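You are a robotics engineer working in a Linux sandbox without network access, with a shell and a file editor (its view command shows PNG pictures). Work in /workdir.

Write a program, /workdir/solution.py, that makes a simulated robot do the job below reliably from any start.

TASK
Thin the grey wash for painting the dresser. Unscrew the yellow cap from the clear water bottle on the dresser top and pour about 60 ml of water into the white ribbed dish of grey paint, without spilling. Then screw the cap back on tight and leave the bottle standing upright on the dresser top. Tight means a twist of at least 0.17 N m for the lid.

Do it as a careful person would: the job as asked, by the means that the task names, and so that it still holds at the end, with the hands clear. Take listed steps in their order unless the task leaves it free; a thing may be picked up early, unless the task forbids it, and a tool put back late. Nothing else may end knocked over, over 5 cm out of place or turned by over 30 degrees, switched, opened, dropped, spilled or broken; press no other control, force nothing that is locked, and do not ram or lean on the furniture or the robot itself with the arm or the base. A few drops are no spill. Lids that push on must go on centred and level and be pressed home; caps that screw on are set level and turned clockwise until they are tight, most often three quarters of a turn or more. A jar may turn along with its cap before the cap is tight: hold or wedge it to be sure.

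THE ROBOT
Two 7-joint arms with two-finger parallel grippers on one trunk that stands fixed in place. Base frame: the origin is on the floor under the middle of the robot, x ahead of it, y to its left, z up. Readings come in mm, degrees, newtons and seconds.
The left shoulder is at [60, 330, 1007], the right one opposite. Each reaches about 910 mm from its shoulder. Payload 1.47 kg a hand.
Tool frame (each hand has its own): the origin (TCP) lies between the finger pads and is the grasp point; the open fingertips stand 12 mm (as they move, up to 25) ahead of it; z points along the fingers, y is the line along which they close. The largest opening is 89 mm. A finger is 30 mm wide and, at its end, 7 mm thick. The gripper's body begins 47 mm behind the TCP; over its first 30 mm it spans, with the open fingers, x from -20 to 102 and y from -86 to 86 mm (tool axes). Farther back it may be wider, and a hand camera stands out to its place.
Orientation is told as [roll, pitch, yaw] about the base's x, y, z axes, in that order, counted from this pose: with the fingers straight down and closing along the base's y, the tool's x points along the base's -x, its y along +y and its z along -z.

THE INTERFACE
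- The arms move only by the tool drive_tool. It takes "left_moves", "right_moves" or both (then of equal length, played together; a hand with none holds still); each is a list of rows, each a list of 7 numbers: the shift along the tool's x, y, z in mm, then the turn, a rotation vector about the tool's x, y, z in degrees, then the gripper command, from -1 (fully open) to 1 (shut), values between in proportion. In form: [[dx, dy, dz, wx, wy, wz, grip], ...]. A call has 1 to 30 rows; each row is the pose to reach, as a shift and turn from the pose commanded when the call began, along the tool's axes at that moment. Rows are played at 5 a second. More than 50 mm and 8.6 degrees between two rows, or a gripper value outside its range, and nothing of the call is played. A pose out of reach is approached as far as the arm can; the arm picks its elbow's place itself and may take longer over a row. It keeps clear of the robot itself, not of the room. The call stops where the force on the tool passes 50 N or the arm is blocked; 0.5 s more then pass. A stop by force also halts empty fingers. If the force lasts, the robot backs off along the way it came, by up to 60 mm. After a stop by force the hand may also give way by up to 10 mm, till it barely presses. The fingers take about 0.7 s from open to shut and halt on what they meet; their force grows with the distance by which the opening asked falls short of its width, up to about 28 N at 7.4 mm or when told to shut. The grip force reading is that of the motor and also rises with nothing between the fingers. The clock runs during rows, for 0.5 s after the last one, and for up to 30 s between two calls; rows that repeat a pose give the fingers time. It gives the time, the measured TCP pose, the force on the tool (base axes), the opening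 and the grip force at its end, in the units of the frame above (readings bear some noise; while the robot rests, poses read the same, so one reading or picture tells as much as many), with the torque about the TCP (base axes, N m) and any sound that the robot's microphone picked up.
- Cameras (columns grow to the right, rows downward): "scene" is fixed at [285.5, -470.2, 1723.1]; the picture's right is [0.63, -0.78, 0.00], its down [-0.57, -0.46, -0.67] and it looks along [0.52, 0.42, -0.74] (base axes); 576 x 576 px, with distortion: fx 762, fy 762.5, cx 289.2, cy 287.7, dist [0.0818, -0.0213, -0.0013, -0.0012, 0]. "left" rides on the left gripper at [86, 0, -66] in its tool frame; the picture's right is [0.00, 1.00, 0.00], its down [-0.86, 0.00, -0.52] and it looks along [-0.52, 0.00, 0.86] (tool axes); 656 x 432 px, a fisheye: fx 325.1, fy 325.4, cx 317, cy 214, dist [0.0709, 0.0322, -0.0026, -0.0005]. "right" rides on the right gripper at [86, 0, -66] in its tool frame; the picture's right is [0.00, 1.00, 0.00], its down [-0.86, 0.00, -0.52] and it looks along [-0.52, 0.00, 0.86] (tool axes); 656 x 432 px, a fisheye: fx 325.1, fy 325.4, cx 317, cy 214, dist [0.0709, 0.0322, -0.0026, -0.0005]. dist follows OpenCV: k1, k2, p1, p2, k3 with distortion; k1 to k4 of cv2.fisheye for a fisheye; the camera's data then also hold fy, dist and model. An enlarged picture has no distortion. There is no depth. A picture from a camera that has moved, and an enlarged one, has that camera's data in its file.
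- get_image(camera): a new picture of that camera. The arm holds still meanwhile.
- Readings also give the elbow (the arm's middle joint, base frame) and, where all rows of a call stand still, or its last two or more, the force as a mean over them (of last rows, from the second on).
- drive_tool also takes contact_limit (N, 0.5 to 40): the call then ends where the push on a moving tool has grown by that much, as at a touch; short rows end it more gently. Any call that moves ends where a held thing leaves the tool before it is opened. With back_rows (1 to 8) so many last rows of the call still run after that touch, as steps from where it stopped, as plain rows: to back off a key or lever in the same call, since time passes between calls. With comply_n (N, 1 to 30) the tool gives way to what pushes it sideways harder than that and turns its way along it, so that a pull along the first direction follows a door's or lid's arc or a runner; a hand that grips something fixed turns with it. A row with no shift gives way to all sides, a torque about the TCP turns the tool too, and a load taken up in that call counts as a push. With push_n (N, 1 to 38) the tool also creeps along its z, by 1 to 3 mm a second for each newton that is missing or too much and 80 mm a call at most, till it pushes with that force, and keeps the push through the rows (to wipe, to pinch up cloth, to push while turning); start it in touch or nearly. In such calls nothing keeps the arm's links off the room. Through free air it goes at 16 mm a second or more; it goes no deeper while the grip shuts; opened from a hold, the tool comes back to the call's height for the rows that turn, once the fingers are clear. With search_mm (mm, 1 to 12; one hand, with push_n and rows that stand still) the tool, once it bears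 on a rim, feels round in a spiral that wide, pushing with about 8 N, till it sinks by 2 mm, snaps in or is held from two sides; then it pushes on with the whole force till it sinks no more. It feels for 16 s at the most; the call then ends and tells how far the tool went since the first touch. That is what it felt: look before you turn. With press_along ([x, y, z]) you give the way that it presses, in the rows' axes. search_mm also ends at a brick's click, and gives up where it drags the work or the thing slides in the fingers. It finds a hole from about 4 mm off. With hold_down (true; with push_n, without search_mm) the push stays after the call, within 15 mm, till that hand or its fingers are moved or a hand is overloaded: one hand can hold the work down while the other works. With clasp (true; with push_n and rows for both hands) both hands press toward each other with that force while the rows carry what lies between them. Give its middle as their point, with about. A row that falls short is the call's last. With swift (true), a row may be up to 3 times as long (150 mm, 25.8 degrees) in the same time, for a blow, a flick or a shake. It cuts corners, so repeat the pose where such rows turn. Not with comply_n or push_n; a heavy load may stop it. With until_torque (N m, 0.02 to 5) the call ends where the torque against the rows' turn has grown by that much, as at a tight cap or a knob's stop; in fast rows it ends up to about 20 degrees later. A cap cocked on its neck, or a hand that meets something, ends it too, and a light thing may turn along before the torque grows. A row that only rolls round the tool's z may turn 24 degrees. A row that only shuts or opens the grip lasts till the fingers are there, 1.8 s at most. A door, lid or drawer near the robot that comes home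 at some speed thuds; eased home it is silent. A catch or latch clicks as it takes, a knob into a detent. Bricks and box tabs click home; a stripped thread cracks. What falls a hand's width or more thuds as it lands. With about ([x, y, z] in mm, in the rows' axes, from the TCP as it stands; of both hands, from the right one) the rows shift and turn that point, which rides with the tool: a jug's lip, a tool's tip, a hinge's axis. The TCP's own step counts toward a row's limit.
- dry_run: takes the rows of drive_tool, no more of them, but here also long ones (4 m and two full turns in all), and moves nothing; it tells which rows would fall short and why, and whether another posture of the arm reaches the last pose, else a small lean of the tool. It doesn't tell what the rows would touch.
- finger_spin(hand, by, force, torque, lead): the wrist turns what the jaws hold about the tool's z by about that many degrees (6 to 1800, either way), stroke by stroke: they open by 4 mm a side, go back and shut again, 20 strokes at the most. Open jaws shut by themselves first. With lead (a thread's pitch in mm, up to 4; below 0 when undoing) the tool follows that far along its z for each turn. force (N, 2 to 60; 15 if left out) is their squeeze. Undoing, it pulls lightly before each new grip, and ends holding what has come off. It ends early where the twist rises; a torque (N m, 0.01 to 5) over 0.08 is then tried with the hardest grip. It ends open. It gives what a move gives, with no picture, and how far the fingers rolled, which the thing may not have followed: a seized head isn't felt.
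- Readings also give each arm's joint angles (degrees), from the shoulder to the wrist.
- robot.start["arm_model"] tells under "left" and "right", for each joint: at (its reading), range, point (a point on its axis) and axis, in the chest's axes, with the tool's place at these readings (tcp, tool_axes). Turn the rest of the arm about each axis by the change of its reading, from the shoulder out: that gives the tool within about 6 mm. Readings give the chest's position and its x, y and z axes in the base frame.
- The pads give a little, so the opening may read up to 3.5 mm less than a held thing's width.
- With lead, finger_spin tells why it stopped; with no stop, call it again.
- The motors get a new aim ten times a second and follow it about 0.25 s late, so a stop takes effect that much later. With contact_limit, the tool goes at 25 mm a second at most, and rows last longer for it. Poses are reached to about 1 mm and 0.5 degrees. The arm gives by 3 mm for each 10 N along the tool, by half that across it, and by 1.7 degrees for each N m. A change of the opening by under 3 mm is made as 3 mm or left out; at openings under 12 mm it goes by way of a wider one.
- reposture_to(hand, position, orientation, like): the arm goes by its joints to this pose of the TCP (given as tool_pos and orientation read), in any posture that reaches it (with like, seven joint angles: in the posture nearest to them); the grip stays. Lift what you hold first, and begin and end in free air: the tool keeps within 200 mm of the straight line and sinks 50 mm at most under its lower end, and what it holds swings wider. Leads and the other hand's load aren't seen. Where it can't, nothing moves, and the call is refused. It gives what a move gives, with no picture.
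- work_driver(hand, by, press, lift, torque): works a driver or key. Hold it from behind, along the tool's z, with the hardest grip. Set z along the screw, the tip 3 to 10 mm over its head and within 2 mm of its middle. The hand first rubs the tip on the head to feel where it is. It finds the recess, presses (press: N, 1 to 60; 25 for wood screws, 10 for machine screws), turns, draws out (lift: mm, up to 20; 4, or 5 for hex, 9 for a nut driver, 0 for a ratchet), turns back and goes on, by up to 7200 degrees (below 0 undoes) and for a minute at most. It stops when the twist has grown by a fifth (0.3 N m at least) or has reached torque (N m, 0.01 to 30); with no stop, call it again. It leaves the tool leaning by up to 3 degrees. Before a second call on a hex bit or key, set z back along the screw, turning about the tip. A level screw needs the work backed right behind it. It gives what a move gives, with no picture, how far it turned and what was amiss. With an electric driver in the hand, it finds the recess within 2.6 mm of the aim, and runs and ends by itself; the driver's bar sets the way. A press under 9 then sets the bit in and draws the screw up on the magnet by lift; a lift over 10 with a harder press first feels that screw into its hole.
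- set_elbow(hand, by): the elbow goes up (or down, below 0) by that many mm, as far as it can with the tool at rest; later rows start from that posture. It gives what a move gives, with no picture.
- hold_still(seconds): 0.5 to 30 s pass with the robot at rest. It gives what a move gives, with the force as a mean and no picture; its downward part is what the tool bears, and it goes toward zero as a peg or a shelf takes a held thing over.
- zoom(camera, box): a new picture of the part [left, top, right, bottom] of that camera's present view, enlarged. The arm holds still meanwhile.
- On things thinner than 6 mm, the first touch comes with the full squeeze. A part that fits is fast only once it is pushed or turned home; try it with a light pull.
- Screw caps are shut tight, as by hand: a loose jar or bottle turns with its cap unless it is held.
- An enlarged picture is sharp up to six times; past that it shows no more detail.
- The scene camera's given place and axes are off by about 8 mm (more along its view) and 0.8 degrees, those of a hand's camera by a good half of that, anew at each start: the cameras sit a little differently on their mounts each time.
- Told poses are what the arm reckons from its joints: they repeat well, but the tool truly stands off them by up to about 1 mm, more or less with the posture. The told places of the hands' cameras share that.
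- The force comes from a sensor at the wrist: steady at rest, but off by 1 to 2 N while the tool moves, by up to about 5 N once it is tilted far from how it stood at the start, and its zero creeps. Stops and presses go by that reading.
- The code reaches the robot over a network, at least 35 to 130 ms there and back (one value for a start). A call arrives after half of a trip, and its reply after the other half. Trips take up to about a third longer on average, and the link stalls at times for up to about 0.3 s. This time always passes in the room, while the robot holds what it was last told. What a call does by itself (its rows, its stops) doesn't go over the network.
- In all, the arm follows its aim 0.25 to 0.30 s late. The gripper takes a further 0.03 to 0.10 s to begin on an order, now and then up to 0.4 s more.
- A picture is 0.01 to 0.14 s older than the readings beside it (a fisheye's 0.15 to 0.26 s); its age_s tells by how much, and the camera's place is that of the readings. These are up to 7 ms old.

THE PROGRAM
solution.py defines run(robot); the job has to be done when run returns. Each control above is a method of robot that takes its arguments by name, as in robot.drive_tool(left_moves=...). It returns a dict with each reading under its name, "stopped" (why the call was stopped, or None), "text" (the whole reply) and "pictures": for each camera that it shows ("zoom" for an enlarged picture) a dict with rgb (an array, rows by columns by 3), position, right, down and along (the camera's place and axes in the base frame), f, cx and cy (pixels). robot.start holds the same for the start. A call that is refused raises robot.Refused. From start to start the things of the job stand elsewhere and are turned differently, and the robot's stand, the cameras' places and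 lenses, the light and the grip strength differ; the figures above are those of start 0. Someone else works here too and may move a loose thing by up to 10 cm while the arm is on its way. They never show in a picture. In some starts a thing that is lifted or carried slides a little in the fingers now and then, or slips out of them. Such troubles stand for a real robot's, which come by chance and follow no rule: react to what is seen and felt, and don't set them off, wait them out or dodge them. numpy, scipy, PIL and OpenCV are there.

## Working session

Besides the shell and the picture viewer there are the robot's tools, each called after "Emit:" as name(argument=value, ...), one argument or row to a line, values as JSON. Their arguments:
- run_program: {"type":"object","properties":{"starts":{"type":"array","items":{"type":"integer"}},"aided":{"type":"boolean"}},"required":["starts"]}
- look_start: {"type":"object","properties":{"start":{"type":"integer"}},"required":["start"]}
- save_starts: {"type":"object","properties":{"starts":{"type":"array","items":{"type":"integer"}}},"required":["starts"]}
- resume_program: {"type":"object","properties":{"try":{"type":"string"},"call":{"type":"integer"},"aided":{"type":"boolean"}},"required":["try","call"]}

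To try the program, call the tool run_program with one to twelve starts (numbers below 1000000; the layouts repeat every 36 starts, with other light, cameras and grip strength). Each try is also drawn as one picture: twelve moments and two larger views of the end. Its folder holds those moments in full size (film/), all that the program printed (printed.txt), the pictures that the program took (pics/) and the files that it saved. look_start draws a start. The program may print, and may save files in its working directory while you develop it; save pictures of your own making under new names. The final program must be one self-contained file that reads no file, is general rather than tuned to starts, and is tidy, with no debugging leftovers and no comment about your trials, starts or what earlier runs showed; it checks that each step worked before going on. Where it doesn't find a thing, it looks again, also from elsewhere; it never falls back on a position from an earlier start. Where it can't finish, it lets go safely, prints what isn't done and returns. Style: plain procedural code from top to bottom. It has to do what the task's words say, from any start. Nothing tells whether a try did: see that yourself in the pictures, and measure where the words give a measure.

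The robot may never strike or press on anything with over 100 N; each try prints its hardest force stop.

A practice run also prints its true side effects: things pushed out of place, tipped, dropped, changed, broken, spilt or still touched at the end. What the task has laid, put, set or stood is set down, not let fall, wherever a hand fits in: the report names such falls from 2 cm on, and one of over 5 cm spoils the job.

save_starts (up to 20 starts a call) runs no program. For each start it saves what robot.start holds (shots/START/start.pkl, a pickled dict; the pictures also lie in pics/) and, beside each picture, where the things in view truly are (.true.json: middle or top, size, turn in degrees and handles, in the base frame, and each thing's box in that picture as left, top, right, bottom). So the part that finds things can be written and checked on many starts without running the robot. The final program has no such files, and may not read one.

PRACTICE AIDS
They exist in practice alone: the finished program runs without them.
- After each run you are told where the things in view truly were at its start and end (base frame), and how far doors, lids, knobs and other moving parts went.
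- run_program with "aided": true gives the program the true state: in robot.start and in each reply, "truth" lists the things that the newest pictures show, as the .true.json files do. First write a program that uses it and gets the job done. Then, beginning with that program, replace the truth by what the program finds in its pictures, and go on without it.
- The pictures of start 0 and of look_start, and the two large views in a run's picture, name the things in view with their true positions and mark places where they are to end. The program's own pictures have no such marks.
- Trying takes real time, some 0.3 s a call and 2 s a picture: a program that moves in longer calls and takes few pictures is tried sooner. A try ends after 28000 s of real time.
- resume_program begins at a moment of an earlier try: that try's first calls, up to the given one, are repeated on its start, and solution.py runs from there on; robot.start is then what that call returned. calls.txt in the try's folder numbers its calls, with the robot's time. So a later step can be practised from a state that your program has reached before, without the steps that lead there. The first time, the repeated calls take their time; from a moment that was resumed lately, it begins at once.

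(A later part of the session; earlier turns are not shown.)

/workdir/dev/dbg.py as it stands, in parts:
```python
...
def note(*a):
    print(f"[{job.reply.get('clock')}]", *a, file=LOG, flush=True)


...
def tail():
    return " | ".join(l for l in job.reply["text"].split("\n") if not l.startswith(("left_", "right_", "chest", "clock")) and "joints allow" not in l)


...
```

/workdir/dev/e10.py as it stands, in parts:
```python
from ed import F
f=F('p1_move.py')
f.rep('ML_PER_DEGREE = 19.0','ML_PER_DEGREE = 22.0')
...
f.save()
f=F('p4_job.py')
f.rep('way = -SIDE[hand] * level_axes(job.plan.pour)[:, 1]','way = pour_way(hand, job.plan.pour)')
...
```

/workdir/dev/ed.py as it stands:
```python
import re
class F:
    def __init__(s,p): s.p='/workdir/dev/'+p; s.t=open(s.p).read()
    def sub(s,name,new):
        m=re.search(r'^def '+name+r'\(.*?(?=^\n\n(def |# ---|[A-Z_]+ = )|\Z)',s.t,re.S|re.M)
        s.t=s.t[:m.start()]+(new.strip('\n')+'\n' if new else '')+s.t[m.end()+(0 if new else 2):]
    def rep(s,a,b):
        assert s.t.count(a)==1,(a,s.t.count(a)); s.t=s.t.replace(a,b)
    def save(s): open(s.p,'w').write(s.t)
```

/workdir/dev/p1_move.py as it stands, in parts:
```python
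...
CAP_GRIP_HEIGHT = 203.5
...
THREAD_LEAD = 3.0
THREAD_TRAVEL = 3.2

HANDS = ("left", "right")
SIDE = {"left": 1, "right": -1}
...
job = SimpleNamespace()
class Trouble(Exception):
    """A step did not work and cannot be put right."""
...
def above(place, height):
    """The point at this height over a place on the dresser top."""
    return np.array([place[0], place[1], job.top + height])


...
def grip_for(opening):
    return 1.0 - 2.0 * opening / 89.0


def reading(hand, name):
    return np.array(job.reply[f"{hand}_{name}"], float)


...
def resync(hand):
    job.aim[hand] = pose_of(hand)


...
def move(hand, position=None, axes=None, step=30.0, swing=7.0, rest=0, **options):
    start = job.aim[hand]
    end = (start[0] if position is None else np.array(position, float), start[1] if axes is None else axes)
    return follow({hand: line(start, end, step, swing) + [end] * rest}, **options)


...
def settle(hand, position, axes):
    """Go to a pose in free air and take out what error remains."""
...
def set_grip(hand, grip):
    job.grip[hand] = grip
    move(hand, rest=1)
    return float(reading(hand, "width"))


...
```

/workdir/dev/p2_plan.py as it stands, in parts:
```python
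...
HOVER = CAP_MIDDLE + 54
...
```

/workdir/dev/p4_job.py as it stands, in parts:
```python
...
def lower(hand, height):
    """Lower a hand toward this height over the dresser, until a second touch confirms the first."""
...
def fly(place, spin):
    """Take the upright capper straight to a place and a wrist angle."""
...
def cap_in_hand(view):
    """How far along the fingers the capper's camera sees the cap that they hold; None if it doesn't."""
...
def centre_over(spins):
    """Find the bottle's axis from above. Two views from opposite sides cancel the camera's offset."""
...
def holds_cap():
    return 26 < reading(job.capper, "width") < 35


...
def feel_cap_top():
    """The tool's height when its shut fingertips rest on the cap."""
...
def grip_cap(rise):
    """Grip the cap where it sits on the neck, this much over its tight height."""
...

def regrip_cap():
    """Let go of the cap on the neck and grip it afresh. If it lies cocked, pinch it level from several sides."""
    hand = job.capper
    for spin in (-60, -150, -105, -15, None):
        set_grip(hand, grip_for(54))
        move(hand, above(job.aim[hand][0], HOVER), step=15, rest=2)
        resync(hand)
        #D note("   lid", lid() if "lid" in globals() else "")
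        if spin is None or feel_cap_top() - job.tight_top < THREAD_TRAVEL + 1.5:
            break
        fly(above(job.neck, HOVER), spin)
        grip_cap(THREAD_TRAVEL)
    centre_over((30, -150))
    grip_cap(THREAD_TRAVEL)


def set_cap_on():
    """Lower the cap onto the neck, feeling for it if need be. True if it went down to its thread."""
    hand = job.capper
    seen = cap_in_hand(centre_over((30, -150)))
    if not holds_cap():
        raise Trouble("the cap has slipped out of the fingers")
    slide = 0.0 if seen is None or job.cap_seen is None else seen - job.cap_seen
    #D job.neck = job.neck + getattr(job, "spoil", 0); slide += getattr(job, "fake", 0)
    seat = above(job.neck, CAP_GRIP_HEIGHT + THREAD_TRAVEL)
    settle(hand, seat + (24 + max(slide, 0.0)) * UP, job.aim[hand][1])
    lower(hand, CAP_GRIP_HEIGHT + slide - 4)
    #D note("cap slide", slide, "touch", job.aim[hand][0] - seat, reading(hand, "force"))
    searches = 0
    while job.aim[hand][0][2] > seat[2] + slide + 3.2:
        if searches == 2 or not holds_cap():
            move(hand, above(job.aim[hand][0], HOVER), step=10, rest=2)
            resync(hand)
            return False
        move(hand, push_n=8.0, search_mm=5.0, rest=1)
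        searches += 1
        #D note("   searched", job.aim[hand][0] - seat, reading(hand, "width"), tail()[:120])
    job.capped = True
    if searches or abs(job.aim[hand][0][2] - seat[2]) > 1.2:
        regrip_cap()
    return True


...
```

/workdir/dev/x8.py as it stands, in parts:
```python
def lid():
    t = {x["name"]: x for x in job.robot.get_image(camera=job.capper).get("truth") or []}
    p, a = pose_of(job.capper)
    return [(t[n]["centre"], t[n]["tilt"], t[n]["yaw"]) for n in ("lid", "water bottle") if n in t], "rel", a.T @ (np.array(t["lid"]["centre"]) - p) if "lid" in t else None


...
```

Emit:
resume_program(
  try="031_start139",
  call=271,
  aided=true,
)

```text
start 139: the program ran to its end; ended at 694 s after 109 calls; force stops 0; side effects: water is still touched; water/cap is still touched; picture: runs/044_start139/film.png
truly, at the start (base frame, mm): water bottle middle [546.0, 252.0, 964.0], turned -123.0 degrees; paint dish middle [563.0, 108.0, 888.0], turned 95.0 degrees; lid middle [546.0, 252.0, 1063.0], turned -123.0 degrees
truly, at the end (base frame, mm): water bottle middle [490.0, -11.0, 965.0], turned -145.0 degrees; paint dish middle [564.0, 108.0, 888.0], turned 95.0 degrees; lid middle [492.0, -10.0, 1072.0], turned 135.0 degrees; paint brush middle [560.0, -189.0, 871.0], turned -90.0 degrees; long drawer middle [592.0, 0.0, 692.0], slid to 0.0 (shut 0.0, open 300.0)
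truly, parts that move: long drawer slides from 0 (shut) to 300 (open) mm: 0 at the start, 0 to 0 on the way, 0 at the end
3 378 p[ 488.4  -11.9 1058.1] o[ 0.4 -0.9  6.5] F[3.6, 3.2, 8.5] T[-0.05, -0.27,  ([489.0, -12.0, 1066.0], 0, 135.0) [-0.7 -0.1 -7.9] h: [-1.4, -1.3, 0.1]
    touch -11.60000000000008
4 403 p[ 489.7  -10.6 1058. ] o[ 0.2 -1.   6.3] F[0.7, 2.5, 8.0] T[0.03, -0.16, - ([490.0, -11.0, 1066.0], 0, 135.0) [-0.4 -0.4 -8. ] h: [-0.5, -0.3, 0.0]
    touch -11.699999999999989
5 431 p[ 494.3   -8.4 1058.2] o[0.  0.3 9.3] F[-10.5, -0.7, 7.2] T[-0.02, 0.05, 0 ([495.0, -8.0, 1071.0], 1, 138.0) [ -0.7   0.3 -12.8] h: [4.2, 1.7, 0.2]
    touch -11.400000000000034
3 460 p[ 489.1  -12.6 1057.9] o[ 0.4 -0.7  7.5] F[-1.3, 6.2, 7.6] T[0.18, -0.15,  ([491.0, -12.0, 1072.0], 3, 136.0) [ -2.1   0.4 -14.1] h: [-0.4, -1.6, -0.4]
    touch 20.599999999999966
4 489 p[ 491.6  -10.5 1058.4] o[-0.1 -0.2  7. ] F[-3.0, -0.3, 8.0] T[-0.06, -0.13 ([494.0, -10.0, 1072.0], 4, 136.0) [ -2.5   0.2 -13.6] h: [0.3, 0.6, -0.5]
    touch -11.299999999999898
5 518 p[ 494.3   -7.3 1058.8] o[0.2 0.  7.8] F[-10.0, -0.2, 8.4] T[-0.05, 0.0, 0. ([497.0, -7.0, 1072.0], 4, 136.0) [ -2.7  -0.  -13.2] h: [4.1, 2.3, 0.3]
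    touch -11.400000000000034
3 547 p[ 487.9  -11.7 1057.8] o[ 0.  -0.9  7.8] F[2.1, 3.3, 7.9] T[-0.1, -0.26, - ([490.0, -11.0, 1072.0], 3, 136.0) [ -2.4   0.4 -14.2] h: [-1.3, -1.0, -0.4]
    touch -11.499999999999943
4 576 p[ 490.8  -10.6 1058. ] o[ 0.1 -0.4  6.9] F[-0.9, 1.8, 6.9] T[-0.12, -0.19, ([493.0, -10.0, 1072.0], 4, 136.0) [ -2.4   0.4 -14. ] h: [0.3, -0.3, -0.1]
    touch -11.199999999999989
5 605 p[ 494.5   -8.  1058.7] o[-0.1  0.   8.4] F[-9.5, -0.6, 8.1] T[-0.13, -0.03 ([497.0, -8.0, 1072.0], 4, 137.0) [ -2.5  -0.4 -13.3] h: [3.5, 1.8, 0.3]
    touch -11.199999999999989
5 631 p[ 493.4   -8.4 1058.6] o[0.2 0.1 7.8] F[-9.7, 0.0, 8.3] T[-0.08, 0.02, 0.0 ([496.0, -8.0, 1072.0], 4, 136.0) [ -2.6   0.1 -13.4] h: [3.6, 1.6, 0.2]
    touch -11.299999999999898
5 660 p[ 492.7   -9.2 1058.6] o[-0.2 -0.1  7.8] F[-8.9, -0.1, 7.9] T[-0.21, -0.09 ([495.0, -9.0, 1072.0], 4, 136.0) [ -2.3  -0.2 -13.4] h: [3.0, 2.0, 0.2]
    touch -10.999999999999943
5 685 p[ 494.9   -7.7 1058.6] o[-0.1  0.   8.9] F[-10.8, -0.9, 9.1] T[-0.15, -0.0 ([497.0, -8.0, 1072.0], 4, 137.0) [ -2.   -0.6 -13.4] h: [4.6, 2.2, 0.2]
    touch -11.199999999999989
```

```bash
cd /workdir/dev; python - <<'EOF'
from ed import F
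f=F('p4_job.py')
f.sub('set_cap_on','''
def over_seat():
    """How far the capper is over the height at which a well gripped cap rests on its thread."""
    return job.aim[job.capper][0][2] - job.top - CAP_GRIP_HEIGHT - THREAD_TRAVEL


def set_cap_on():
    """Lower the cap onto the neck, feeling for it if need be. True if it went down to its thread.

    If the cap has slid far up in the fingers, their tips meet the bottle first, and it is let go there.
    """
    hand = job.capper
    seen = cap_in_hand(centre_over((30, -150)))
    if not holds_cap():
        raise Trouble("the cap has slipped out of the fingers")
    slide = 0.0 if seen is None or job.cap_seen is None else seen - job.cap_seen
    #D job.neck = job.neck + getattr(job, "spoil", 0); slide += getattr(job, "fake", 0)
    settle(hand, above(job.neck, CAP_GRIP_HEIGHT + 27 + max(slide, 0.0)), job.aim[hand][1])
    lower(hand, CAP_GRIP_HEIGHT - FINGERTIP_ROOM)
    #D note("cap slide", slide, "touch", over_seat(), reading(hand, "force"))
    if abs(over_seat()) > 1.2 or abs(slide) > 3:
        for _ in range(2):
            if over_seat() > -FINGERTIP_ROOM:
                move(hand, push_n=8.0, search_mm=4.0, rest=1)
                #D note("   searched", over_seat(), job.aim[hand][0][:2] - job.neck, reading(hand, "width"), tail()[:120])
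            if over_seat() < max(slide, -FINGERTIP_ROOM) + 3.2 and holds_cap():
                break
        else:
            rise_to_hover()
            return False
        regrip_cap()
    job.capped = True
    return True
''')
f.sub('regrip_cap','''
def rise_to_hover():
    """Lift the capper straight off the neck. A search leaves it aimed aside, so take its pose anew."""
    move(job.capper, above(job.aim[job.capper][0], HOVER), step=10, rest=2)
    resync(job.capper)


def regrip_cap():
    """Let go of the cap on the neck and grip it afresh. If it lies cocked, tap and pinch it level first."""
    hand = job.capper
    job.capped = True
    for spin in (-60, -150, -105, -15, None):
        set_grip(hand, grip_for(54))
        rise_to_hover()
        #D note("   lid", lid() if "lid" in globals() else "")
        if spin is None or feel_cap_top() - job.tight_top < THREAD_TRAVEL + 1.5:
            break
        fly(above(job.neck, HOVER), spin)
        grip_cap(THREAD_TRAVEL)
    centre_over((30, -150))
    grip_cap(THREAD_TRAVEL)
''')
f.save()
f=F('p1_move.py')
f.rep('THREAD_TRAVEL = 3.2\n','THREAD_TRAVEL = 3.2\nFINGERTIP_ROOM = 10.5\n')
f.save()
EOF
grep -n " 69[3-9]\.\| 70[0-2]\." ../runs/042_start112/calls.txt; head -3 ../runs/042_start112/calls.txt; grep -n "\] neck" ../runs/042_start112/log.txt | sed -n '13,16p'
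```

```text
450:450 693.7 s drive_tool
451:451 695.0 s drive_tool
452:452 696.6 s drive_tool
453:453 697.4 s drive_tool
454:454 698.9 s drive_tool
455:455 700.1 s drive_tool
456:456 701.4 s drive_tool
457:457 702.2 s drive_tool
1 1.6 s drive_tool
2 1.6 s get_image
3 1.7 s get_image
150:[686.0] neck [553.1 113.3] half [2.6 0.9 0. ] from tcp [2.1 1.6]
167:[725.9] neck [553.2 112.5] half [2.7 0.9 0. ] from tcp [2.2 0.9]
174:[750.8] neck [553.  112.6] half [2.7 1.  0. ] from tcp [2. 1.]
191:[810.6] neck [554.  112.7] half [2.6 1.  0. ] from tcp [2.9 1.1]
```

```bash
cd /workdir; ls; ls dev; cat dev/build.sh; wc -l dev/*.py | tail -50
```

```text
dev
pics
runs
shots
solution.py
start0
survey.py
boot.py
build.sh
cam.py
d1.py
d10.py
d11.py
d12.py
d13.py
d2.py
d3.py
d4.py
d5.py
d6.py
d7.py
d8.py
d9.py
dbg.py
e1.py
e10.py
e11.py
e2.py
e3.py
e4.py
e5.py
e6.py
e7.py
e8.py
e9.py
ed.py
final_v1.py
final_v2.py
final_v3.py
final_v4.py
g1.py
k1.py
kin.py
lg.py
lib0.py
mk.sh
mk66.py
mont.py
o1.py
o2.py
o3.py
o4.py
o5.py
o6.py
off.py
p1_move.py
p2_plan.py
p3_see.py
p4_job.py
p4_stream.py
p4_v4.txt
t1.py
t2.py
t3.py
vp.py
x1.py
x2.py
x3.py
x4.py
x5.py
x6.py
x7.py
x8.py
xb.py
#!/bin/bash
# build.sh [final] [extra.py]
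cd /workdir/dev
if [ "$1" = final ]; then cat p1_move.py p2_plan.py p3_see.py p4_job.py | grep -v '^ *#D ' > ../solution.py
else cat p1_move.py p2_plan.py p3_see.py p4_job.py dbg.py $2 | sed 's/#D //' > ../solution.py; fi
python -m py_compile ../solution.py; rm -rf ../__pycache__; wc -l ../solution.py
   106 dev/dbg.py
    23 dev/e1.py
    65 dev/e10.py
    25 dev/e11.py
    24 dev/e2.py
    31 dev/e3.py
    27 dev/e4.py
    20 dev/e5.py
    11 dev/e6.py
   133 dev/e7.py
   208 dev/e8.py
    31 dev/e9.py
     9 dev/ed.py
  1389 dev/final_v1.py
  1478 dev/final_v2.py
  1481 dev/final_v3.py
  1481 dev/final_v4.py
    10 dev/g1.py
    19 dev/k1.py
    37 dev/kin.py
    16 dev/lg.py
    44 dev/lib0.py
    18 dev/mk66.py
     8 dev/mont.py
    11 dev/o1.py
     9 dev/o2.py
    26 dev/o3.py
     9 dev/o4.py
     7 dev/o5.py
    10 dev/o6.py
    31 dev/off.py
   214 dev/p1_move.py
   274 dev/p2_plan.py
   336 dev/p3_see.py
   707 dev/p4_job.py
   613 dev/p4_stream.py
    14 dev/t1.py
    18 dev/t2.py
    13 dev/t3.py
     4 dev/vp.py
    30 dev/x1.py
    33 dev/x2.py
    13 dev/x3.py
    69 dev/x4.py
    29 dev/x5.py
     9 dev/x6.py
    28 dev/x7.py
    39 dev/x8.py
    19 dev/xb.py
  9523 total
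```

```bash
cd /workdir/dev; cp final_v4.py ../solution.py; cat p4_job.py
```

```text
# ---------------------------------------------------------------- taking the bottle

def stage_pose(hand):
    return np.array([430.0, SIDE[hand] * 150, 1240.0]), level_axes(-SIDE[hand] * 55)


def change_posture(hand, pose):
    reposture(hand, *pose, posture(hand, [pose]).joints[0])


def survey():
    """Look over the dresser from above, from further places if need be, until bottle and dish are found."""
    for x, y, pitch in ((380, 170, -18), (440, 300, -12), (470, 130, 0)):
        poses = {hand: (np.array([x, SIDE[hand] * y, 1310.0]), axes_of([0, pitch, 0])) for hand in HANDS}
        for hand in HANDS:
            if np.linalg.norm(turn_between(job.aim[hand][1], poses[hand][1])) > 45:
                change_posture(hand, poses[hand])
        if follow({hand: line(job.aim[hand], poses[hand], step=40) for hand in HANDS}):
            raise Trouble("the hands were stopped on their way to look")
        views = [picture(camera) for camera in (*HANDS, "scene")]
        if x == 380:
            map_dresser(views[:2])
        job.bottle, job.dish = find_bottle(views), find_dish(views[:2])
        if job.bottle is not None and job.dish is not None:
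            job.dish_seen = {camera: place for camera, view in zip((*HANDS, "scene"), views)
                             if (place := find_dish([view], job.dish, 60)) is not None}
            #D note("dish seen", job.dish_seen)
            mark_clutter()
            return
    raise Trouble("the bottle or the dish is not to be seen")


def withdraw(hand):
    """Take the open hand away from the bottle: back, up, and home."""
    position, axes = job.aim[hand]
    behind = min(0.0, float((job.bottle - position[:2]) @ axes[:2, 2]) - APPROACH[0][1])
    if position[2] < job.top + GRIP_HEIGHT + APPROACH[0][0] - 5:
        go(hand, above(position + 0.5 * behind * axes[:, 2], max(position[2] - job.top, GRIP_HEIGHT + 15)), step=20)
        go(hand, above(position + behind * axes[:, 2], GRIP_HEIGHT + 45))
        go(hand, above(job.aim[hand][0], GRIP_HEIGHT + APPROACH[0][0]))
    go(hand, *stage_pose(hand), step=40)


def find_neck(height_known=False):
    """Where the holder's camera sees the standing bottle's cap, or the ring on its open neck; else None."""
    shape, height = (CAPPED_SHAPE, CAP_MIDDLE) if job.capped else (RING_SHAPE, RING_MIDDLE)
    expected = above(job.bottle, height)
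    wait(0.5)
    seen = find_yellow(picture(job.holder), shape, expected, 50, expected[2] if height_known else None)
    return None if seen is None or abs(seen[2] - expected[2]) > 20 else seen


def measure_mount(heading):
    """The camera sits a little off its told place. Views of the cap from two sides tell by how much."""
    hand, (lift, back) = job.holder, APPROACH[2]
    swings = [swing for swing in (30, -30, 22, -22, 15, -15) if ease(hand, [
        side_pose(job.bottle, heading + share * swing, lift, back) for share in (0.5, 1)]) > 4]
    if not swings:
        return
    equations, sights = [], []
    for swing in (0, swings[0], 0):
        go(hand, *side_pose(job.bottle, heading + swing, lift, back), step=20, swing=5)
        sights.append(find_neck())
        equations.append(np.hstack([-pose_of(hand)[1], np.eye(3)[:, :2]]))
    if any(sight is None for sight in sights) or np.linalg.norm(sights[0] - sights[2]) > 2.5:
        return
    solution = np.linalg.lstsq(np.vstack(equations), (np.array(sights) - above((0, 0), CAP_MIDDLE)).ravel(),
                               rcond=None)[0]
    #D note("mount", swings[0], solution)
    if np.linalg.norm(solution[:3]) < 30:
        job.mount_error[hand] = solution[:3]


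def close_on_bottle(heading):
    """From just over the grip, come down and shut: first loosely, so that the bottle finds the middle."""
    hand = job.holder
    go(hand, *side_pose(job.bottle, heading), step=15)
    job.empty_load = load_on(hand)
    for opening in (66, 0, 70, 0):
        set_grip(hand, grip_for(opening))
    job.slid = 0.0
    return SHOULDER_WIDTH < reading(hand, "width") < 65


def approach(heading):
    """Bring the open fingers round the bottle, looking at every stage. False if it has been moved."""
    hand, planned = job.holder, job.bottle
    change_posture(hand, stage_pose(hand))
    for lift, back in APPROACH:
        go(hand, *side_pose(job.bottle, heading, lift, back), step=40 if back > 100 else 20)
        if (lift, back) == APPROACH[2] and not job.mount_error[hand].any():
            measure_mount(heading)
        seen = find_neck(height_known=lift > 100)
        if seen is None or flat_distance(seen, planned) > 40:
            return False
        shift, job.bottle = flat_distance(seen, job.bottle), seen[:2]
        if shift > 5:
            go(hand, *side_pose(job.bottle, heading, lift, back), step=15)
    return True


def take_bottle():
    for _ in range(5):
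        survey()
        plans = {hand: plan_job(hand) for hand in HANDS}
        able = [hand for hand in HANDS if plans[hand]]
        if not able:
            raise Trouble("neither hand can reach both the bottle and the dish")
        hand = min(able, key=lambda name: plans[name].cost)
        job.holder, job.capper, job.plan = hand, OTHER[hand], plans[hand]
        #D note("plan", hand, job.front, job.bottle, job.dish, job.plan)
        if approach(job.plan.grasp) and close_on_bottle(job.plan.grasp):
            return
        print("The bottle is not where it was; looking again.")
        set_grip(hand, OPEN)
        withdraw(hand)
    raise Trouble("the bottle could not be gripped")


def grip_afresh():
    """Let the bottle stand by itself, look where it is, and grip it at the proper height."""
    hand = job.holder
    position, axes = job.aim[hand]
    heading = heading_of(axes)
    for opening in (66, 89):
        set_grip(hand, grip_for(opening))
    job.bottle = position[:2]
    for back in (0, 70):
        go(hand, *side_pose(job.bottle, heading, APPROACH[-1][0], back), step=15)
        seen = find_neck()
        if seen is not None:
            job.bottle = seen[:2]
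            go(hand, *side_pose(job.bottle, heading, APPROACH[-1][0], back), step=15)
            go(hand, *side_pose(job.bottle, heading, APPROACH[-1][0]), step=15)
            if close_on_bottle(heading):
                return
            set_grip(hand, OPEN)
    raise Trouble("the bottle no longer stands between the fingers")


def lower(hand, height):
    """Lower a hand toward this height over the dresser, until a second touch confirms the first."""
    for _ in range(4):
        start = job.aim[hand][0]
        move(hand, above(start, height - 5), step=3, contact_limit=3.0)
        #D note("down at", job.aim[hand][0][2] - job.top - height, reading(hand, "width"))
        if not job.top + height + 3 < job.aim[hand][0][2] < start[2] - 1.5:
            return


def set_down():
    lower(job.holder, GRIP_HEIGHT)
    grip_afresh()


def carry(end):
    """Carry the upright bottle, low over the dresser, to above a pose. If it slides down, grip it afresh."""
    hand = job.holder
    for _ in range(14):
        poses = plan_carry(hand, job.aim[hand], end)[2]
        #D note("carry", round(poses[0][0][2] - job.top - GRIP_HEIGHT), len(poses))
        stopped = follow({hand: line(job.aim[hand], poses[0], step=8)})
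        load = load_on(hand) - job.empty_load
        if not stopped and load > 1.0:
            stopped = follow({hand: poses[1:]}, contact_limit=2.5)
        borne = load > 1.0 and load_on(hand) - job.empty_load > load - 1.2
        width = reading(hand, "width")
        #D note("  carried", bool(stopped), round(load, 2), borne, width)
        if borne and width > SHOULDER_WIDTH:
            if not stopped:
                return
            continue
        print("The bottle has slid in the fingers.")
        if can_stand(job.aim[hand][0]) or width < 40:
            set_down()
        else:
            job.slid += 15
    raise Trouble("the bottle could not be carried")


def dish_has_moved():
    """Look whether the dish still stands where it did, and note its new place if not.

    The cameras disagree by some centimetres, so each is compared with what it showed before.
    """
    views = {}
    for camera in (job.capper, "scene"):
        views[camera] = picture(camera)
        last = job.dish_seen.get(camera)
        place = find_dish([views[camera]], job.dish if last is None else last, 40 if last is None else 18)
        #D note("dish by", camera, place, "last", last)
        if place is not None:
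            job.dish_seen[camera] = place
            return False
    for camera, view in views.items():
        last = job.dish_seen.get(camera, job.dish)
        place = find_dish([view], last)
        if place is not None:
            #D note("dish now", camera, place, "was", last)
            job.dish, job.dish_seen = job.dish + place - last, {camera: place}
            return True
    return False


def bring_to_work():
    """Stand the bottle where the other hand can reach its cap."""
    hand = job.holder
    if dish_has_moved():
        mark_clutter()
        job.plan = plan_job(hand)
        if not job.plan:
            raise Trouble("the dish has been moved out of this hand's reach")
    if flat_distance(job.plan.place, job.bottle) > 20 or abs(job.plan.heading - heading_of(job.aim[hand][1])) > 1:
        carry(side_pose(job.plan.place, job.plan.heading))
        set_down()
    job.work = job.aim[hand]


# ---------------------------------------------------------------- the cap

def fly(place, spin):
    """Take the upright capper straight to a place and a wrist angle."""
    hand = job.capper
    start, first = job.aim[hand][0], spin_of(hand)
    count = int(1 + max(np.linalg.norm(place - start) / 25, abs(spin - first) / 7))
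    points, spins = np.linspace(start, place, count + 1)[1:], np.linspace(first, spin, count + 1)[1:]
    for part in np.array_split(np.arange(count), 1 + int(abs(spin - first) / 130)):
        travel(hand, through(hand, [cap_pose(hand, points[k], points[k, 2] - job.top, spins[k]) for k in part]))


def cap_in_hand(view):
    """How far along the fingers the capper's camera sees the cap that they hold; None if it doesn't."""
    position, axes = pose_of(job.capper)
    cap = find_yellow(view, CAP_SHAPE, position + 4 * axes[:, 2], 28, upper_half=True)
    if cap is None:
        return None
    eye, sight = axes.T @ (view["position"] - position), axes.T @ (cap - view["position"])
    return float(eye[2] - eye[0] * sight[2] / sight[0])


def centre_over(spins):
    """Find the bottle's axis from above. Two views from opposite sides cancel the camera's offset."""
    hand = job.capper
    shape, height = (CAPPED_SHAPE, CAP_MIDDLE) if job.capped else (RING_SHAPE, RING_MIDDLE)
    expected = above(job.bottle, height)
    for rise in (0, 14):
        places, views = [], []
        for spin in spins:
            fly(above(job.bottle, HOVER + rise), spin)
            wait(0.5)
            views.append(picture(hand))
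            places.append(find_yellow(views[-1], shape, expected, 25, expected[2], upper_half=not job.capped))
        if all(place is not None for place in places) and flat_distance(*places) < 24:
            job.neck = np.mean(places, 0)[:2]
            #D note("neck", job.neck, "half", (places[0] - places[1]) / 2, "from tcp", job.neck - job.bottle)
            return views[-1]
    raise Trouble("the neck of the bottle is not to be seen")


def holds_cap():
    return 26 < reading(job.capper, "width") < 35


def spin_cap(degrees, **options):
    job.reply = job.robot.finger_spin(hand=job.capper, by=degrees, force=25,
                                      lead=float(np.sign(degrees)) * THREAD_LEAD, **options)
    resync(job.capper)
    position, axes = job.aim[job.capper]
    job.aim[job.capper] = position, down_axes(bearing((0, 0), -axes[:, 0]))
    #D note("spun", degrees, job.aim[job.capper][0][2] - job.top - CAP_GRIP_HEIGHT, state(job.capper), tail())
    return job.reply["stopped"] or ""


def feel_cap_top():
    """The tool's height when its shut fingertips rest on the cap."""
    hand = job.capper
    go(hand, above(job.neck, CAP_MIDDLE + 44), step=15)
    set_grip(hand, SHUT)
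    for _ in range(3):
        start = job.aim[hand][0][2]
        move(hand, above(job.neck, CAP_MIDDLE + 16), step=2, contact_limit=3.0)
        height = job.aim[hand][0][2]
        if height > start - 1:
            break
    #D note("cap top", round(height - job.top, 1))
    go(hand, above(job.neck, CAP_MIDDLE + 44), step=15)
    set_grip(hand, grip_for(50))
    return height


def grip_cap(rise):
    """Grip the cap where it sits on the neck, this much over its tight height."""
    hand = job.capper
    axes = job.aim[hand][1]
    settle(hand, above(job.neck, CAP_MIDDLE + 44), axes)
    if move(hand, above(job.neck, CAP_GRIP_HEIGHT + rise), step=10, contact_limit=8.0):
        raise Trouble("the fingers met the cap on their way down")
    set_grip(hand, SHUT)
    if not holds_cap():
        raise Trouble("the cap is not between the fingers")


def unscrew():
    """Turn the gripped cap until it comes off, and lift it clear."""
    hand = job.capper
    for _ in range(3):
        spin_cap(-900)
        set_grip(hand, SHUT)
        if not holds_cap():
            raise Trouble("the cap is not between the fingers")
        if not move(hand, above(job.neck, CAP_MIDDLE + 30), step=4, contact_limit=6.0) and holds_cap():
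            job.capped = False
            go(hand, above(job.neck, HOVER))
            job.cap_seen = cap_in_hand(picture(hand))
            #D note("cap seen", job.cap_seen)
            return
    raise Trouble("the cap does not come off")


def uncap():
    hand = job.capper
    change_posture(hand, cap_pose(hand, (400, SIDE[hand] * 200), 380, -55))
    centre_over((-55, 125))
    job.tight_top = feel_cap_top()
    grip_cap(0)
    job.tight = False
    unscrew()


def rise_to_hover():
    """Lift the capper straight off the neck. A search leaves it aimed aside, so take its pose anew."""
    move(job.capper, above(job.aim[job.capper][0], HOVER), step=10, rest=2)
    resync(job.capper)


def regrip_cap():
    """Let go of the cap on the neck and grip it afresh. If it lies cocked, tap and pinch it level first."""
    hand = job.capper
    job.capped = True
    for spin in (-60, -150, -105, -15, None):
        set_grip(hand, grip_for(54))
        rise_to_hover()
        #D note("   lid", lid() if "lid" in globals() else "")
        if spin is None or feel_cap_top() - job.tight_top < THREAD_TRAVEL + 1.5:
            break
        fly(above(job.neck, HOVER), spin)
        grip_cap(THREAD_TRAVEL)
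    centre_over((30, -150))
    grip_cap(THREAD_TRAVEL)


def over_seat():
    """How far the capper is over the height at which a well gripped cap rests on its thread."""
    return job.aim[job.capper][0][2] - job.top - CAP_GRIP_HEIGHT - THREAD_TRAVEL


def set_cap_on():
    """Lower the cap onto the neck, feeling for it if need be. True if it went down to its thread.

    If the cap has slid far up in the fingers, their tips meet the bottle first, and it is let go there.
    """
    hand = job.capper
    seen = cap_in_hand(centre_over((30, -150)))
    if not holds_cap():
        raise Trouble("the cap has slipped out of the fingers")
    slide = 0.0 if seen is None or job.cap_seen is None else seen - job.cap_seen
    #D job.neck = job.neck + getattr(job, "spoil", 0); slide += getattr(job, "fake", 0)
    settle(hand, above(job.neck, CAP_GRIP_HEIGHT + 27 + max(slide, 0.0)), job.aim[hand][1])
    lower(hand, CAP_GRIP_HEIGHT - FINGERTIP_ROOM)
    #D note("cap slide", slide, "touch", over_seat(), reading(hand, "force"))
    if abs(over_seat()) > 1.2 or abs(slide) > 3:
        for _ in range(2):
            if over_seat() > -FINGERTIP_ROOM:
                move(hand, push_n=8.0, search_mm=4.0, rest=1)
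                #D note("   searched", over_seat(), job.aim[hand][0][:2] - job.neck, reading(hand, "width"), tail()[:120])
            if over_seat() < max(slide, -FINGERTIP_ROOM) + 3.2 and holds_cap():
                break
        else:
            rise_to_hover()
            return False
        regrip_cap()
    job.capped = True
    return True


def recap():
    """Screw the cap on until it resists, and feel that it is as far down as it was at first."""
    hand = job.capper
    for _ in range(4):
        if not set_cap_on():
            continue
        stopped = spin_cap(720, torque=TIGHT_NM) or spin_cap(720, torque=TIGHT_NM)
        set_grip(hand, grip_for(50))
        rise = feel_cap_top() - job.tight_top
        if "torque" in stopped and rise < 1.5:
            print("The cap is on and tight.")
            job.tight = True
            return
        print("The cap did not run down its thread; setting it on again.")
        centre_over((-55, 125))
        grip_cap(min(rise, 6.0))
        unscrew()
    raise Trouble("it does not run down its thread")


# ---------------------------------------------------------------- pouring

def lip_in_hand(view):
    """The pouring lip in the tool's axes, from where the holder's camera sees the yellow ring on the neck."""
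    position, axes = pose_of(job.holder)
    expected = position + (RING_MIDDLE - GRIP_HEIGHT - job.slid) * axes[:, 0]
    for askew in (0, 14, -14):
        ring = find_yellow(view, RING_SHAPE @ (axes @ turn(UP, askew))[:, [1, 2, 0]].T, expected, 50)
        if ring is not None:
            return axes.T @ (ring - position) + [BOTTLE_HEIGHT - RING_MIDDLE, -SIDE[job.holder] * MOUTH_RADIUS, 0]
    return None


def watch_bottle():
    """Take the holder's picture, and follow the bottle if it has slid in the fingers."""
    view = picture(job.holder)
    lip = lip_in_hand(view)
    if lip is not None and (abs(lip - job.lip) > [2.5, 4, 6]).any():
        #D note("SLID", lip - job.seated_lip)
        job.lip, job.slid = lip, max(0.0, job.seated_lip[0] - lip[0])
    return view


def stand_bottle_up():
    """Rock a bottle that has slid far back onto its foot, without lifting it, and grip it afresh."""
    hand = job.holder
    print("The tilted bottle is not as it should be in the fingers; standing it up.")
    way = pour_way(hand, job.plan.pour)
    for _ in range(3):
        width = reading(hand, "width")
        if width < 20:
            raise Trouble("the bottle has fallen out of the fingers")
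        if width < SHOULDER_WIDTH:
            job.slid = 32 + 1.55 * (SHOULDER_WIDTH - width)
        watch_bottle()
        position, axes = pose_of(hand)
        askew = np.arctan2(SIDE[hand] * (job.seated_lip[1] - job.lip[1]), job.lip[0] + 10)
        lean = np.arctan2(axes[:, 0] @ way, axes[2, 0]) + askew
        #D note("standing up", width, job.slid, job.lip, np.degrees([askew, lean]), state(hand)); picture("scene")
        if abs(lean) < 0.05:
            break
        length, height = GRIP_HEIGHT + job.slid, position[2] - job.top
        poses = []
        for angle in np.linspace(lean, 0, 2 + int(abs(lean) / 0.05))[1:]:
            back = min(length * (np.sin(lean) - np.sin(angle)), 100)
            rise = max(0.0, length + 2 - height) * (1 - (angle / lean) ** 2)
            poses.append((position - back * way + rise * UP, axes @ turn(UP, SIDE[hand] * np.degrees(lean - angle))))
        follow({hand: through(hand, poses)})
    job.tilt = 0.0
    if not can_stand(job.aim[hand][0]) and reading(hand, "width") > 50:
        carry(job.work)
    set_down()


def tilt_to(tilt, rate=4.0):
    """Turn the bottle to a tilt, by this many degrees a row, and check that it is still well held."""
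    hand = job.holder
    if job.slid < 24:
        angles = np.linspace(job.tilt, tilt, int(max(1, np.ceil(abs(tilt - job.tilt) / rate))) + 1)[1:]
        job.tilt = tilt
        stopped = follow({hand: through(hand, [pour_pose(hand, job.plan.pour, angle, job.lip) for angle in angles])})
        if not stopped and arrived(hand) and reading(hand, "width") > SHOULDER_WIDTH:
            return
    stand_bottle_up()
    if tilt:
        raise Slipped


def read_level(deepest=37.0):
    """The depth of the liquid under the rim; None if the dish is not under the lip."""
    view = watch_bottle()
    rim = fit_rim(view, job.rim, (6, 3))
    if rim is None:
        return None
    job.rim = rim
    depth = level_depth(wall_strip(view, rim), deepest)
    #D note("T", round(job.tilt, 2), round(depth, 2), "%.2f %.2f" % job.strength[2:], rim, job.reply.get(job.holder + "_mean force", reading(job.holder, "force"))[2])
    return depth


def still_level():
    """The level at rest, always from the same pose, so that two readings differ only by the rise."""
    tilt_to(CHECK_TILT)
    wait(3.0)
    return read_level()


def reach_dish():
    """Bring the open bottle to the dish and tilt it part way. False if the dish is no longer there."""
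    hand = job.holder
    start = pour_pose(hand, job.plan.pour, 0)
    path = plan_carry(hand, job.work, start)[2][::2]
    fly(*plan_parking(job.capper, path + [pour_pose(hand, job.plan.pour, tilt) for tilt in range(0, 100, 12)]))
    if dish_has_moved():
        return False
    job.seated_lip = job.lip = lip_in_hand(picture(hand))
    if job.lip is None:
        raise Trouble("the neck of the bottle is not to be seen")
    carry(start)
    watch_bottle()
    if job.slid > 10 and can_stand(start[0]):
        print("The bottle has slid in the fingers.")
        set_down()
        carry(start)
        watch_bottle()
    if dish_has_moved():
        return False
    tilt_to(45)
    view = watch_bottle()
    place = find_dish([view], job.dish, 110)
    rim = fit_rim(view, above(job.dish if place is None else place, DISH_HEIGHT))
    #D note("dish", job.dish, place, rim, state(hand))
    if rim is None:
        return False
    moved = flat_distance(rim, job.dish)
    job.dish, job.rim = rim[:2], rim
    return moved < 30


def find_onset():
    """Tilt on by half degrees until the level in the dish rises. False if that could not be watched."""
    dry, loads = [], []
    tilt_to(job.flow_tilt - 3)
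    while job.tilt < 98:
        job.flow_tilt = job.tilt
        loads.append(-reading(job.holder, "force")[2])
        if len(loads) > 12 and np.median(loads[:-4][-20:]) - np.mean(loads[-4:]) > 0.8:
            return False
        usual = np.percentile(dry[-14:], 65) if dry else None
        for least_ml in (6, 8):
            depth = read_level(usual + 2.5) if dry else read_level()
            if depth is None:
                return False
            if not dry or (usual - depth) * ML_PER_MM < least_ml:
                break
            wait(1.0)
        else:
            return True
        dry.append(depth)
        tilt_to(job.tilt + 0.5)
    raise Trouble("no water comes out of the bottle")


def put_back():
    """Right the bottle and stand it at the work place again."""
    if job.grip[job.holder] == OPEN:
        raise Trouble("the bottle is no longer held")
    if job.tilt:
        tilt_to(0)
        watch_bottle()
    position = job.aim[job.holder][0]
    if position[2] > job.top + GRIP_HEIGHT + 3 or flat_distance(position, job.work[0]) > 30:
        carry(job.work)
        set_down()


def find_dish_again():
    print("The dish is not where it was; looking again.")
    put_back()
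    dish_has_moved()
    mark_clutter()
    plan = plan_pour(job.holder)
    if not plan or plan_carry(job.holder, job.work, pour_pose(job.holder, plan[2], 0))[0] < 0:
        raise Trouble("the dish has been moved out of this hand's reach")
    job.plan.pour = plan[2]


def true_tilt():
    return float(np.degrees(np.arccos(pose_of(job.holder)[1][2, 0])))


def add_dose():
    """Let out some water and tilt back. Large doses run until they die down; the last ones are brief dips."""
    bulk = min(WANTED_ML - 8 - job.poured, 24)
    if job.poured < 6:
        if job.searches == 4:
            raise Trouble("the level in the dish does not show any water")
        job.searches += 1
        if find_onset():
            wait(2.5)
        job.flow_tilt = true_tilt()
    elif bulk > 8:
        tilt_to(job.flow_tilt - 4)
        tilt_to(job.flow_tilt + bulk / ML_PER_DEGREE, rate=2.0)
        wait(5.0)
        job.flow_tilt = true_tilt()
    else:
        tilt_to(job.flow_tilt - 4)
        tilt_to(job.flow_tilt + 1.0, rate=2.0)
        job.flow_tilt += DIP_ML / ML_PER_DEGREE
    #D note("DOSE", round(job.tilt, 2), round(true_tilt(), 2))
    tilt_to(max(CHECK_TILT, job.tilt - 14), rate=7.0)


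def pour():
    """Pour in doses. After each, the rise of the wash at rest tells how much is still missing."""
    for _ in range(24):
        with suppress(Slipped):
            depth = still_level() if job.tilt or reach_dish() else None
            if depth is None:
                find_dish_again()
                continue
            job.first_depth = job.first_depth or depth
            job.poured = (job.first_depth - depth) * ML_PER_MM
            #D note("POURED", round(job.poured, 1), "at", round(job.flow_tilt, 2))
            if job.poured > ENOUGH_ML:
                print(f"Poured about {job.poured:.0f} ml.")
                return
            add_dose()
    raise Trouble("the dish did not fill")


# ---------------------------------------------------------------- the job

def park_capper():
    """Open the capper and take it away. A cap that it still holds is set down on the dresser first."""
    hand = job.capper
    if job.aim[hand][0][2] < job.top + CAP_MIDDLE + 12:
        set_grip(hand, grip_for(55))
    position = job.aim[hand][0]
    go(hand, above(position, max(HOVER, position[2] - job.top)), step=15)
    if job.grip[hand] == SHUT and holds_cap():
        place = plan_cap_rest(hand)
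        fly(above(place, HOVER), 0)
        fly(above(place, 60), 0)
        lower(hand, 15)
        set_grip(hand, grip_for(55))
        fly(above(place, HOVER), 0)
    fly(above((400, SIDE[hand] * 220), 380), spin_of(hand))


def release_bottle():
    """Let go of the standing bottle, take the hand away, and look that the bottle stands."""
    hand = job.holder
    if job.grip[hand] != OPEN:
        if job.tilt and reading(hand, "width") > 20:
            tilt_to(0)
        if not job.tilt and job.aim[hand][0][2] > job.top + GRIP_HEIGHT + 3:
            lower(hand, GRIP_HEIGHT)
        job.bottle = job.aim[hand][0][:2]
        for opening in (66, 89):
            set_grip(hand, grip_for(opening))
    position, axes = job.aim[hand]
    go(hand, *side_pose(position, heading_of(axes), APPROACH[-1][0], back=60), step=15)
    job.stands = find_neck() is not None
    withdraw(hand)


def back_off():
    for hand in HANDS:
        if job.aim[hand][1][2, 2] > -0.5:
            set_grip(hand, OPEN)
            withdraw(hand)


def attempt(step, what):
    """Take one step of the job, and tell whether it worked."""
    try:
        step()
        return True
    except (Trouble, ValueError, job.robot.Refused) as reason:
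        print(f"Trouble with {what}: {reason}.")
        #D note("NOT DONE", what, reason); snapshot()
        return False


def work_through():
    """The steps in their order. After one that fails, only those that leave things safe are taken."""
    job.grip = {hand: OPEN for hand in HANDS}
    if not attempt(take_bottle, "taking the bottle"):
        attempt(back_off, "taking the hand away")
        return
    job.stands = False
    if attempt(bring_to_work, "bringing the bottle to both hands"):
        if attempt(uncap, "unscrewing the cap"):
            attempt(pour, "pouring")
            if attempt(put_back, "putting the bottle back"):
                attempt(recap, "screwing the cap on")
        attempt(park_capper, "taking the hand away from the cap")
    attempt(release_bottle, "letting go of the bottle")


def run(robot):
    job.robot, job.reply, job.top = robot, robot.start, DRESSER_HEIGHT
    job.capped, job.tight, job.stands = True, True, True
    job.slid, job.tilt, job.flow_tilt = 0.0, 0.0, CHECK_TILT + 13
    job.poured, job.first_depth, job.searches = 0.0, None, 0
    #D debug_start(robot)
    job.aim = {hand: pose_of(hand) for hand in HANDS}
    job.mount_error = {hand: np.zeros(3) for hand in HANDS}
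    chest = np.array(robot.start["chest position"], float)
    job.shoulder = {hand: chest + [60, SIDE[hand] * 330, 0] for hand in HANDS}
    for _ in range(3):
        work_through()
        if job.poured > ENOUGH_ML or not (job.tight and job.stands):
            break
    if not ENOUGH_ML < job.poured < WANTED_ML + 12:
        print(f"Not done: about {job.poured:.0f} ml went into the dish, not {WANTED_ML:.0f} ml.")
    if not job.tight:
        print("Not done: the cap is not screwed on tight.")
    if not job.stands:
        print("Not done: the bottle was not seen to stand upright.")
```

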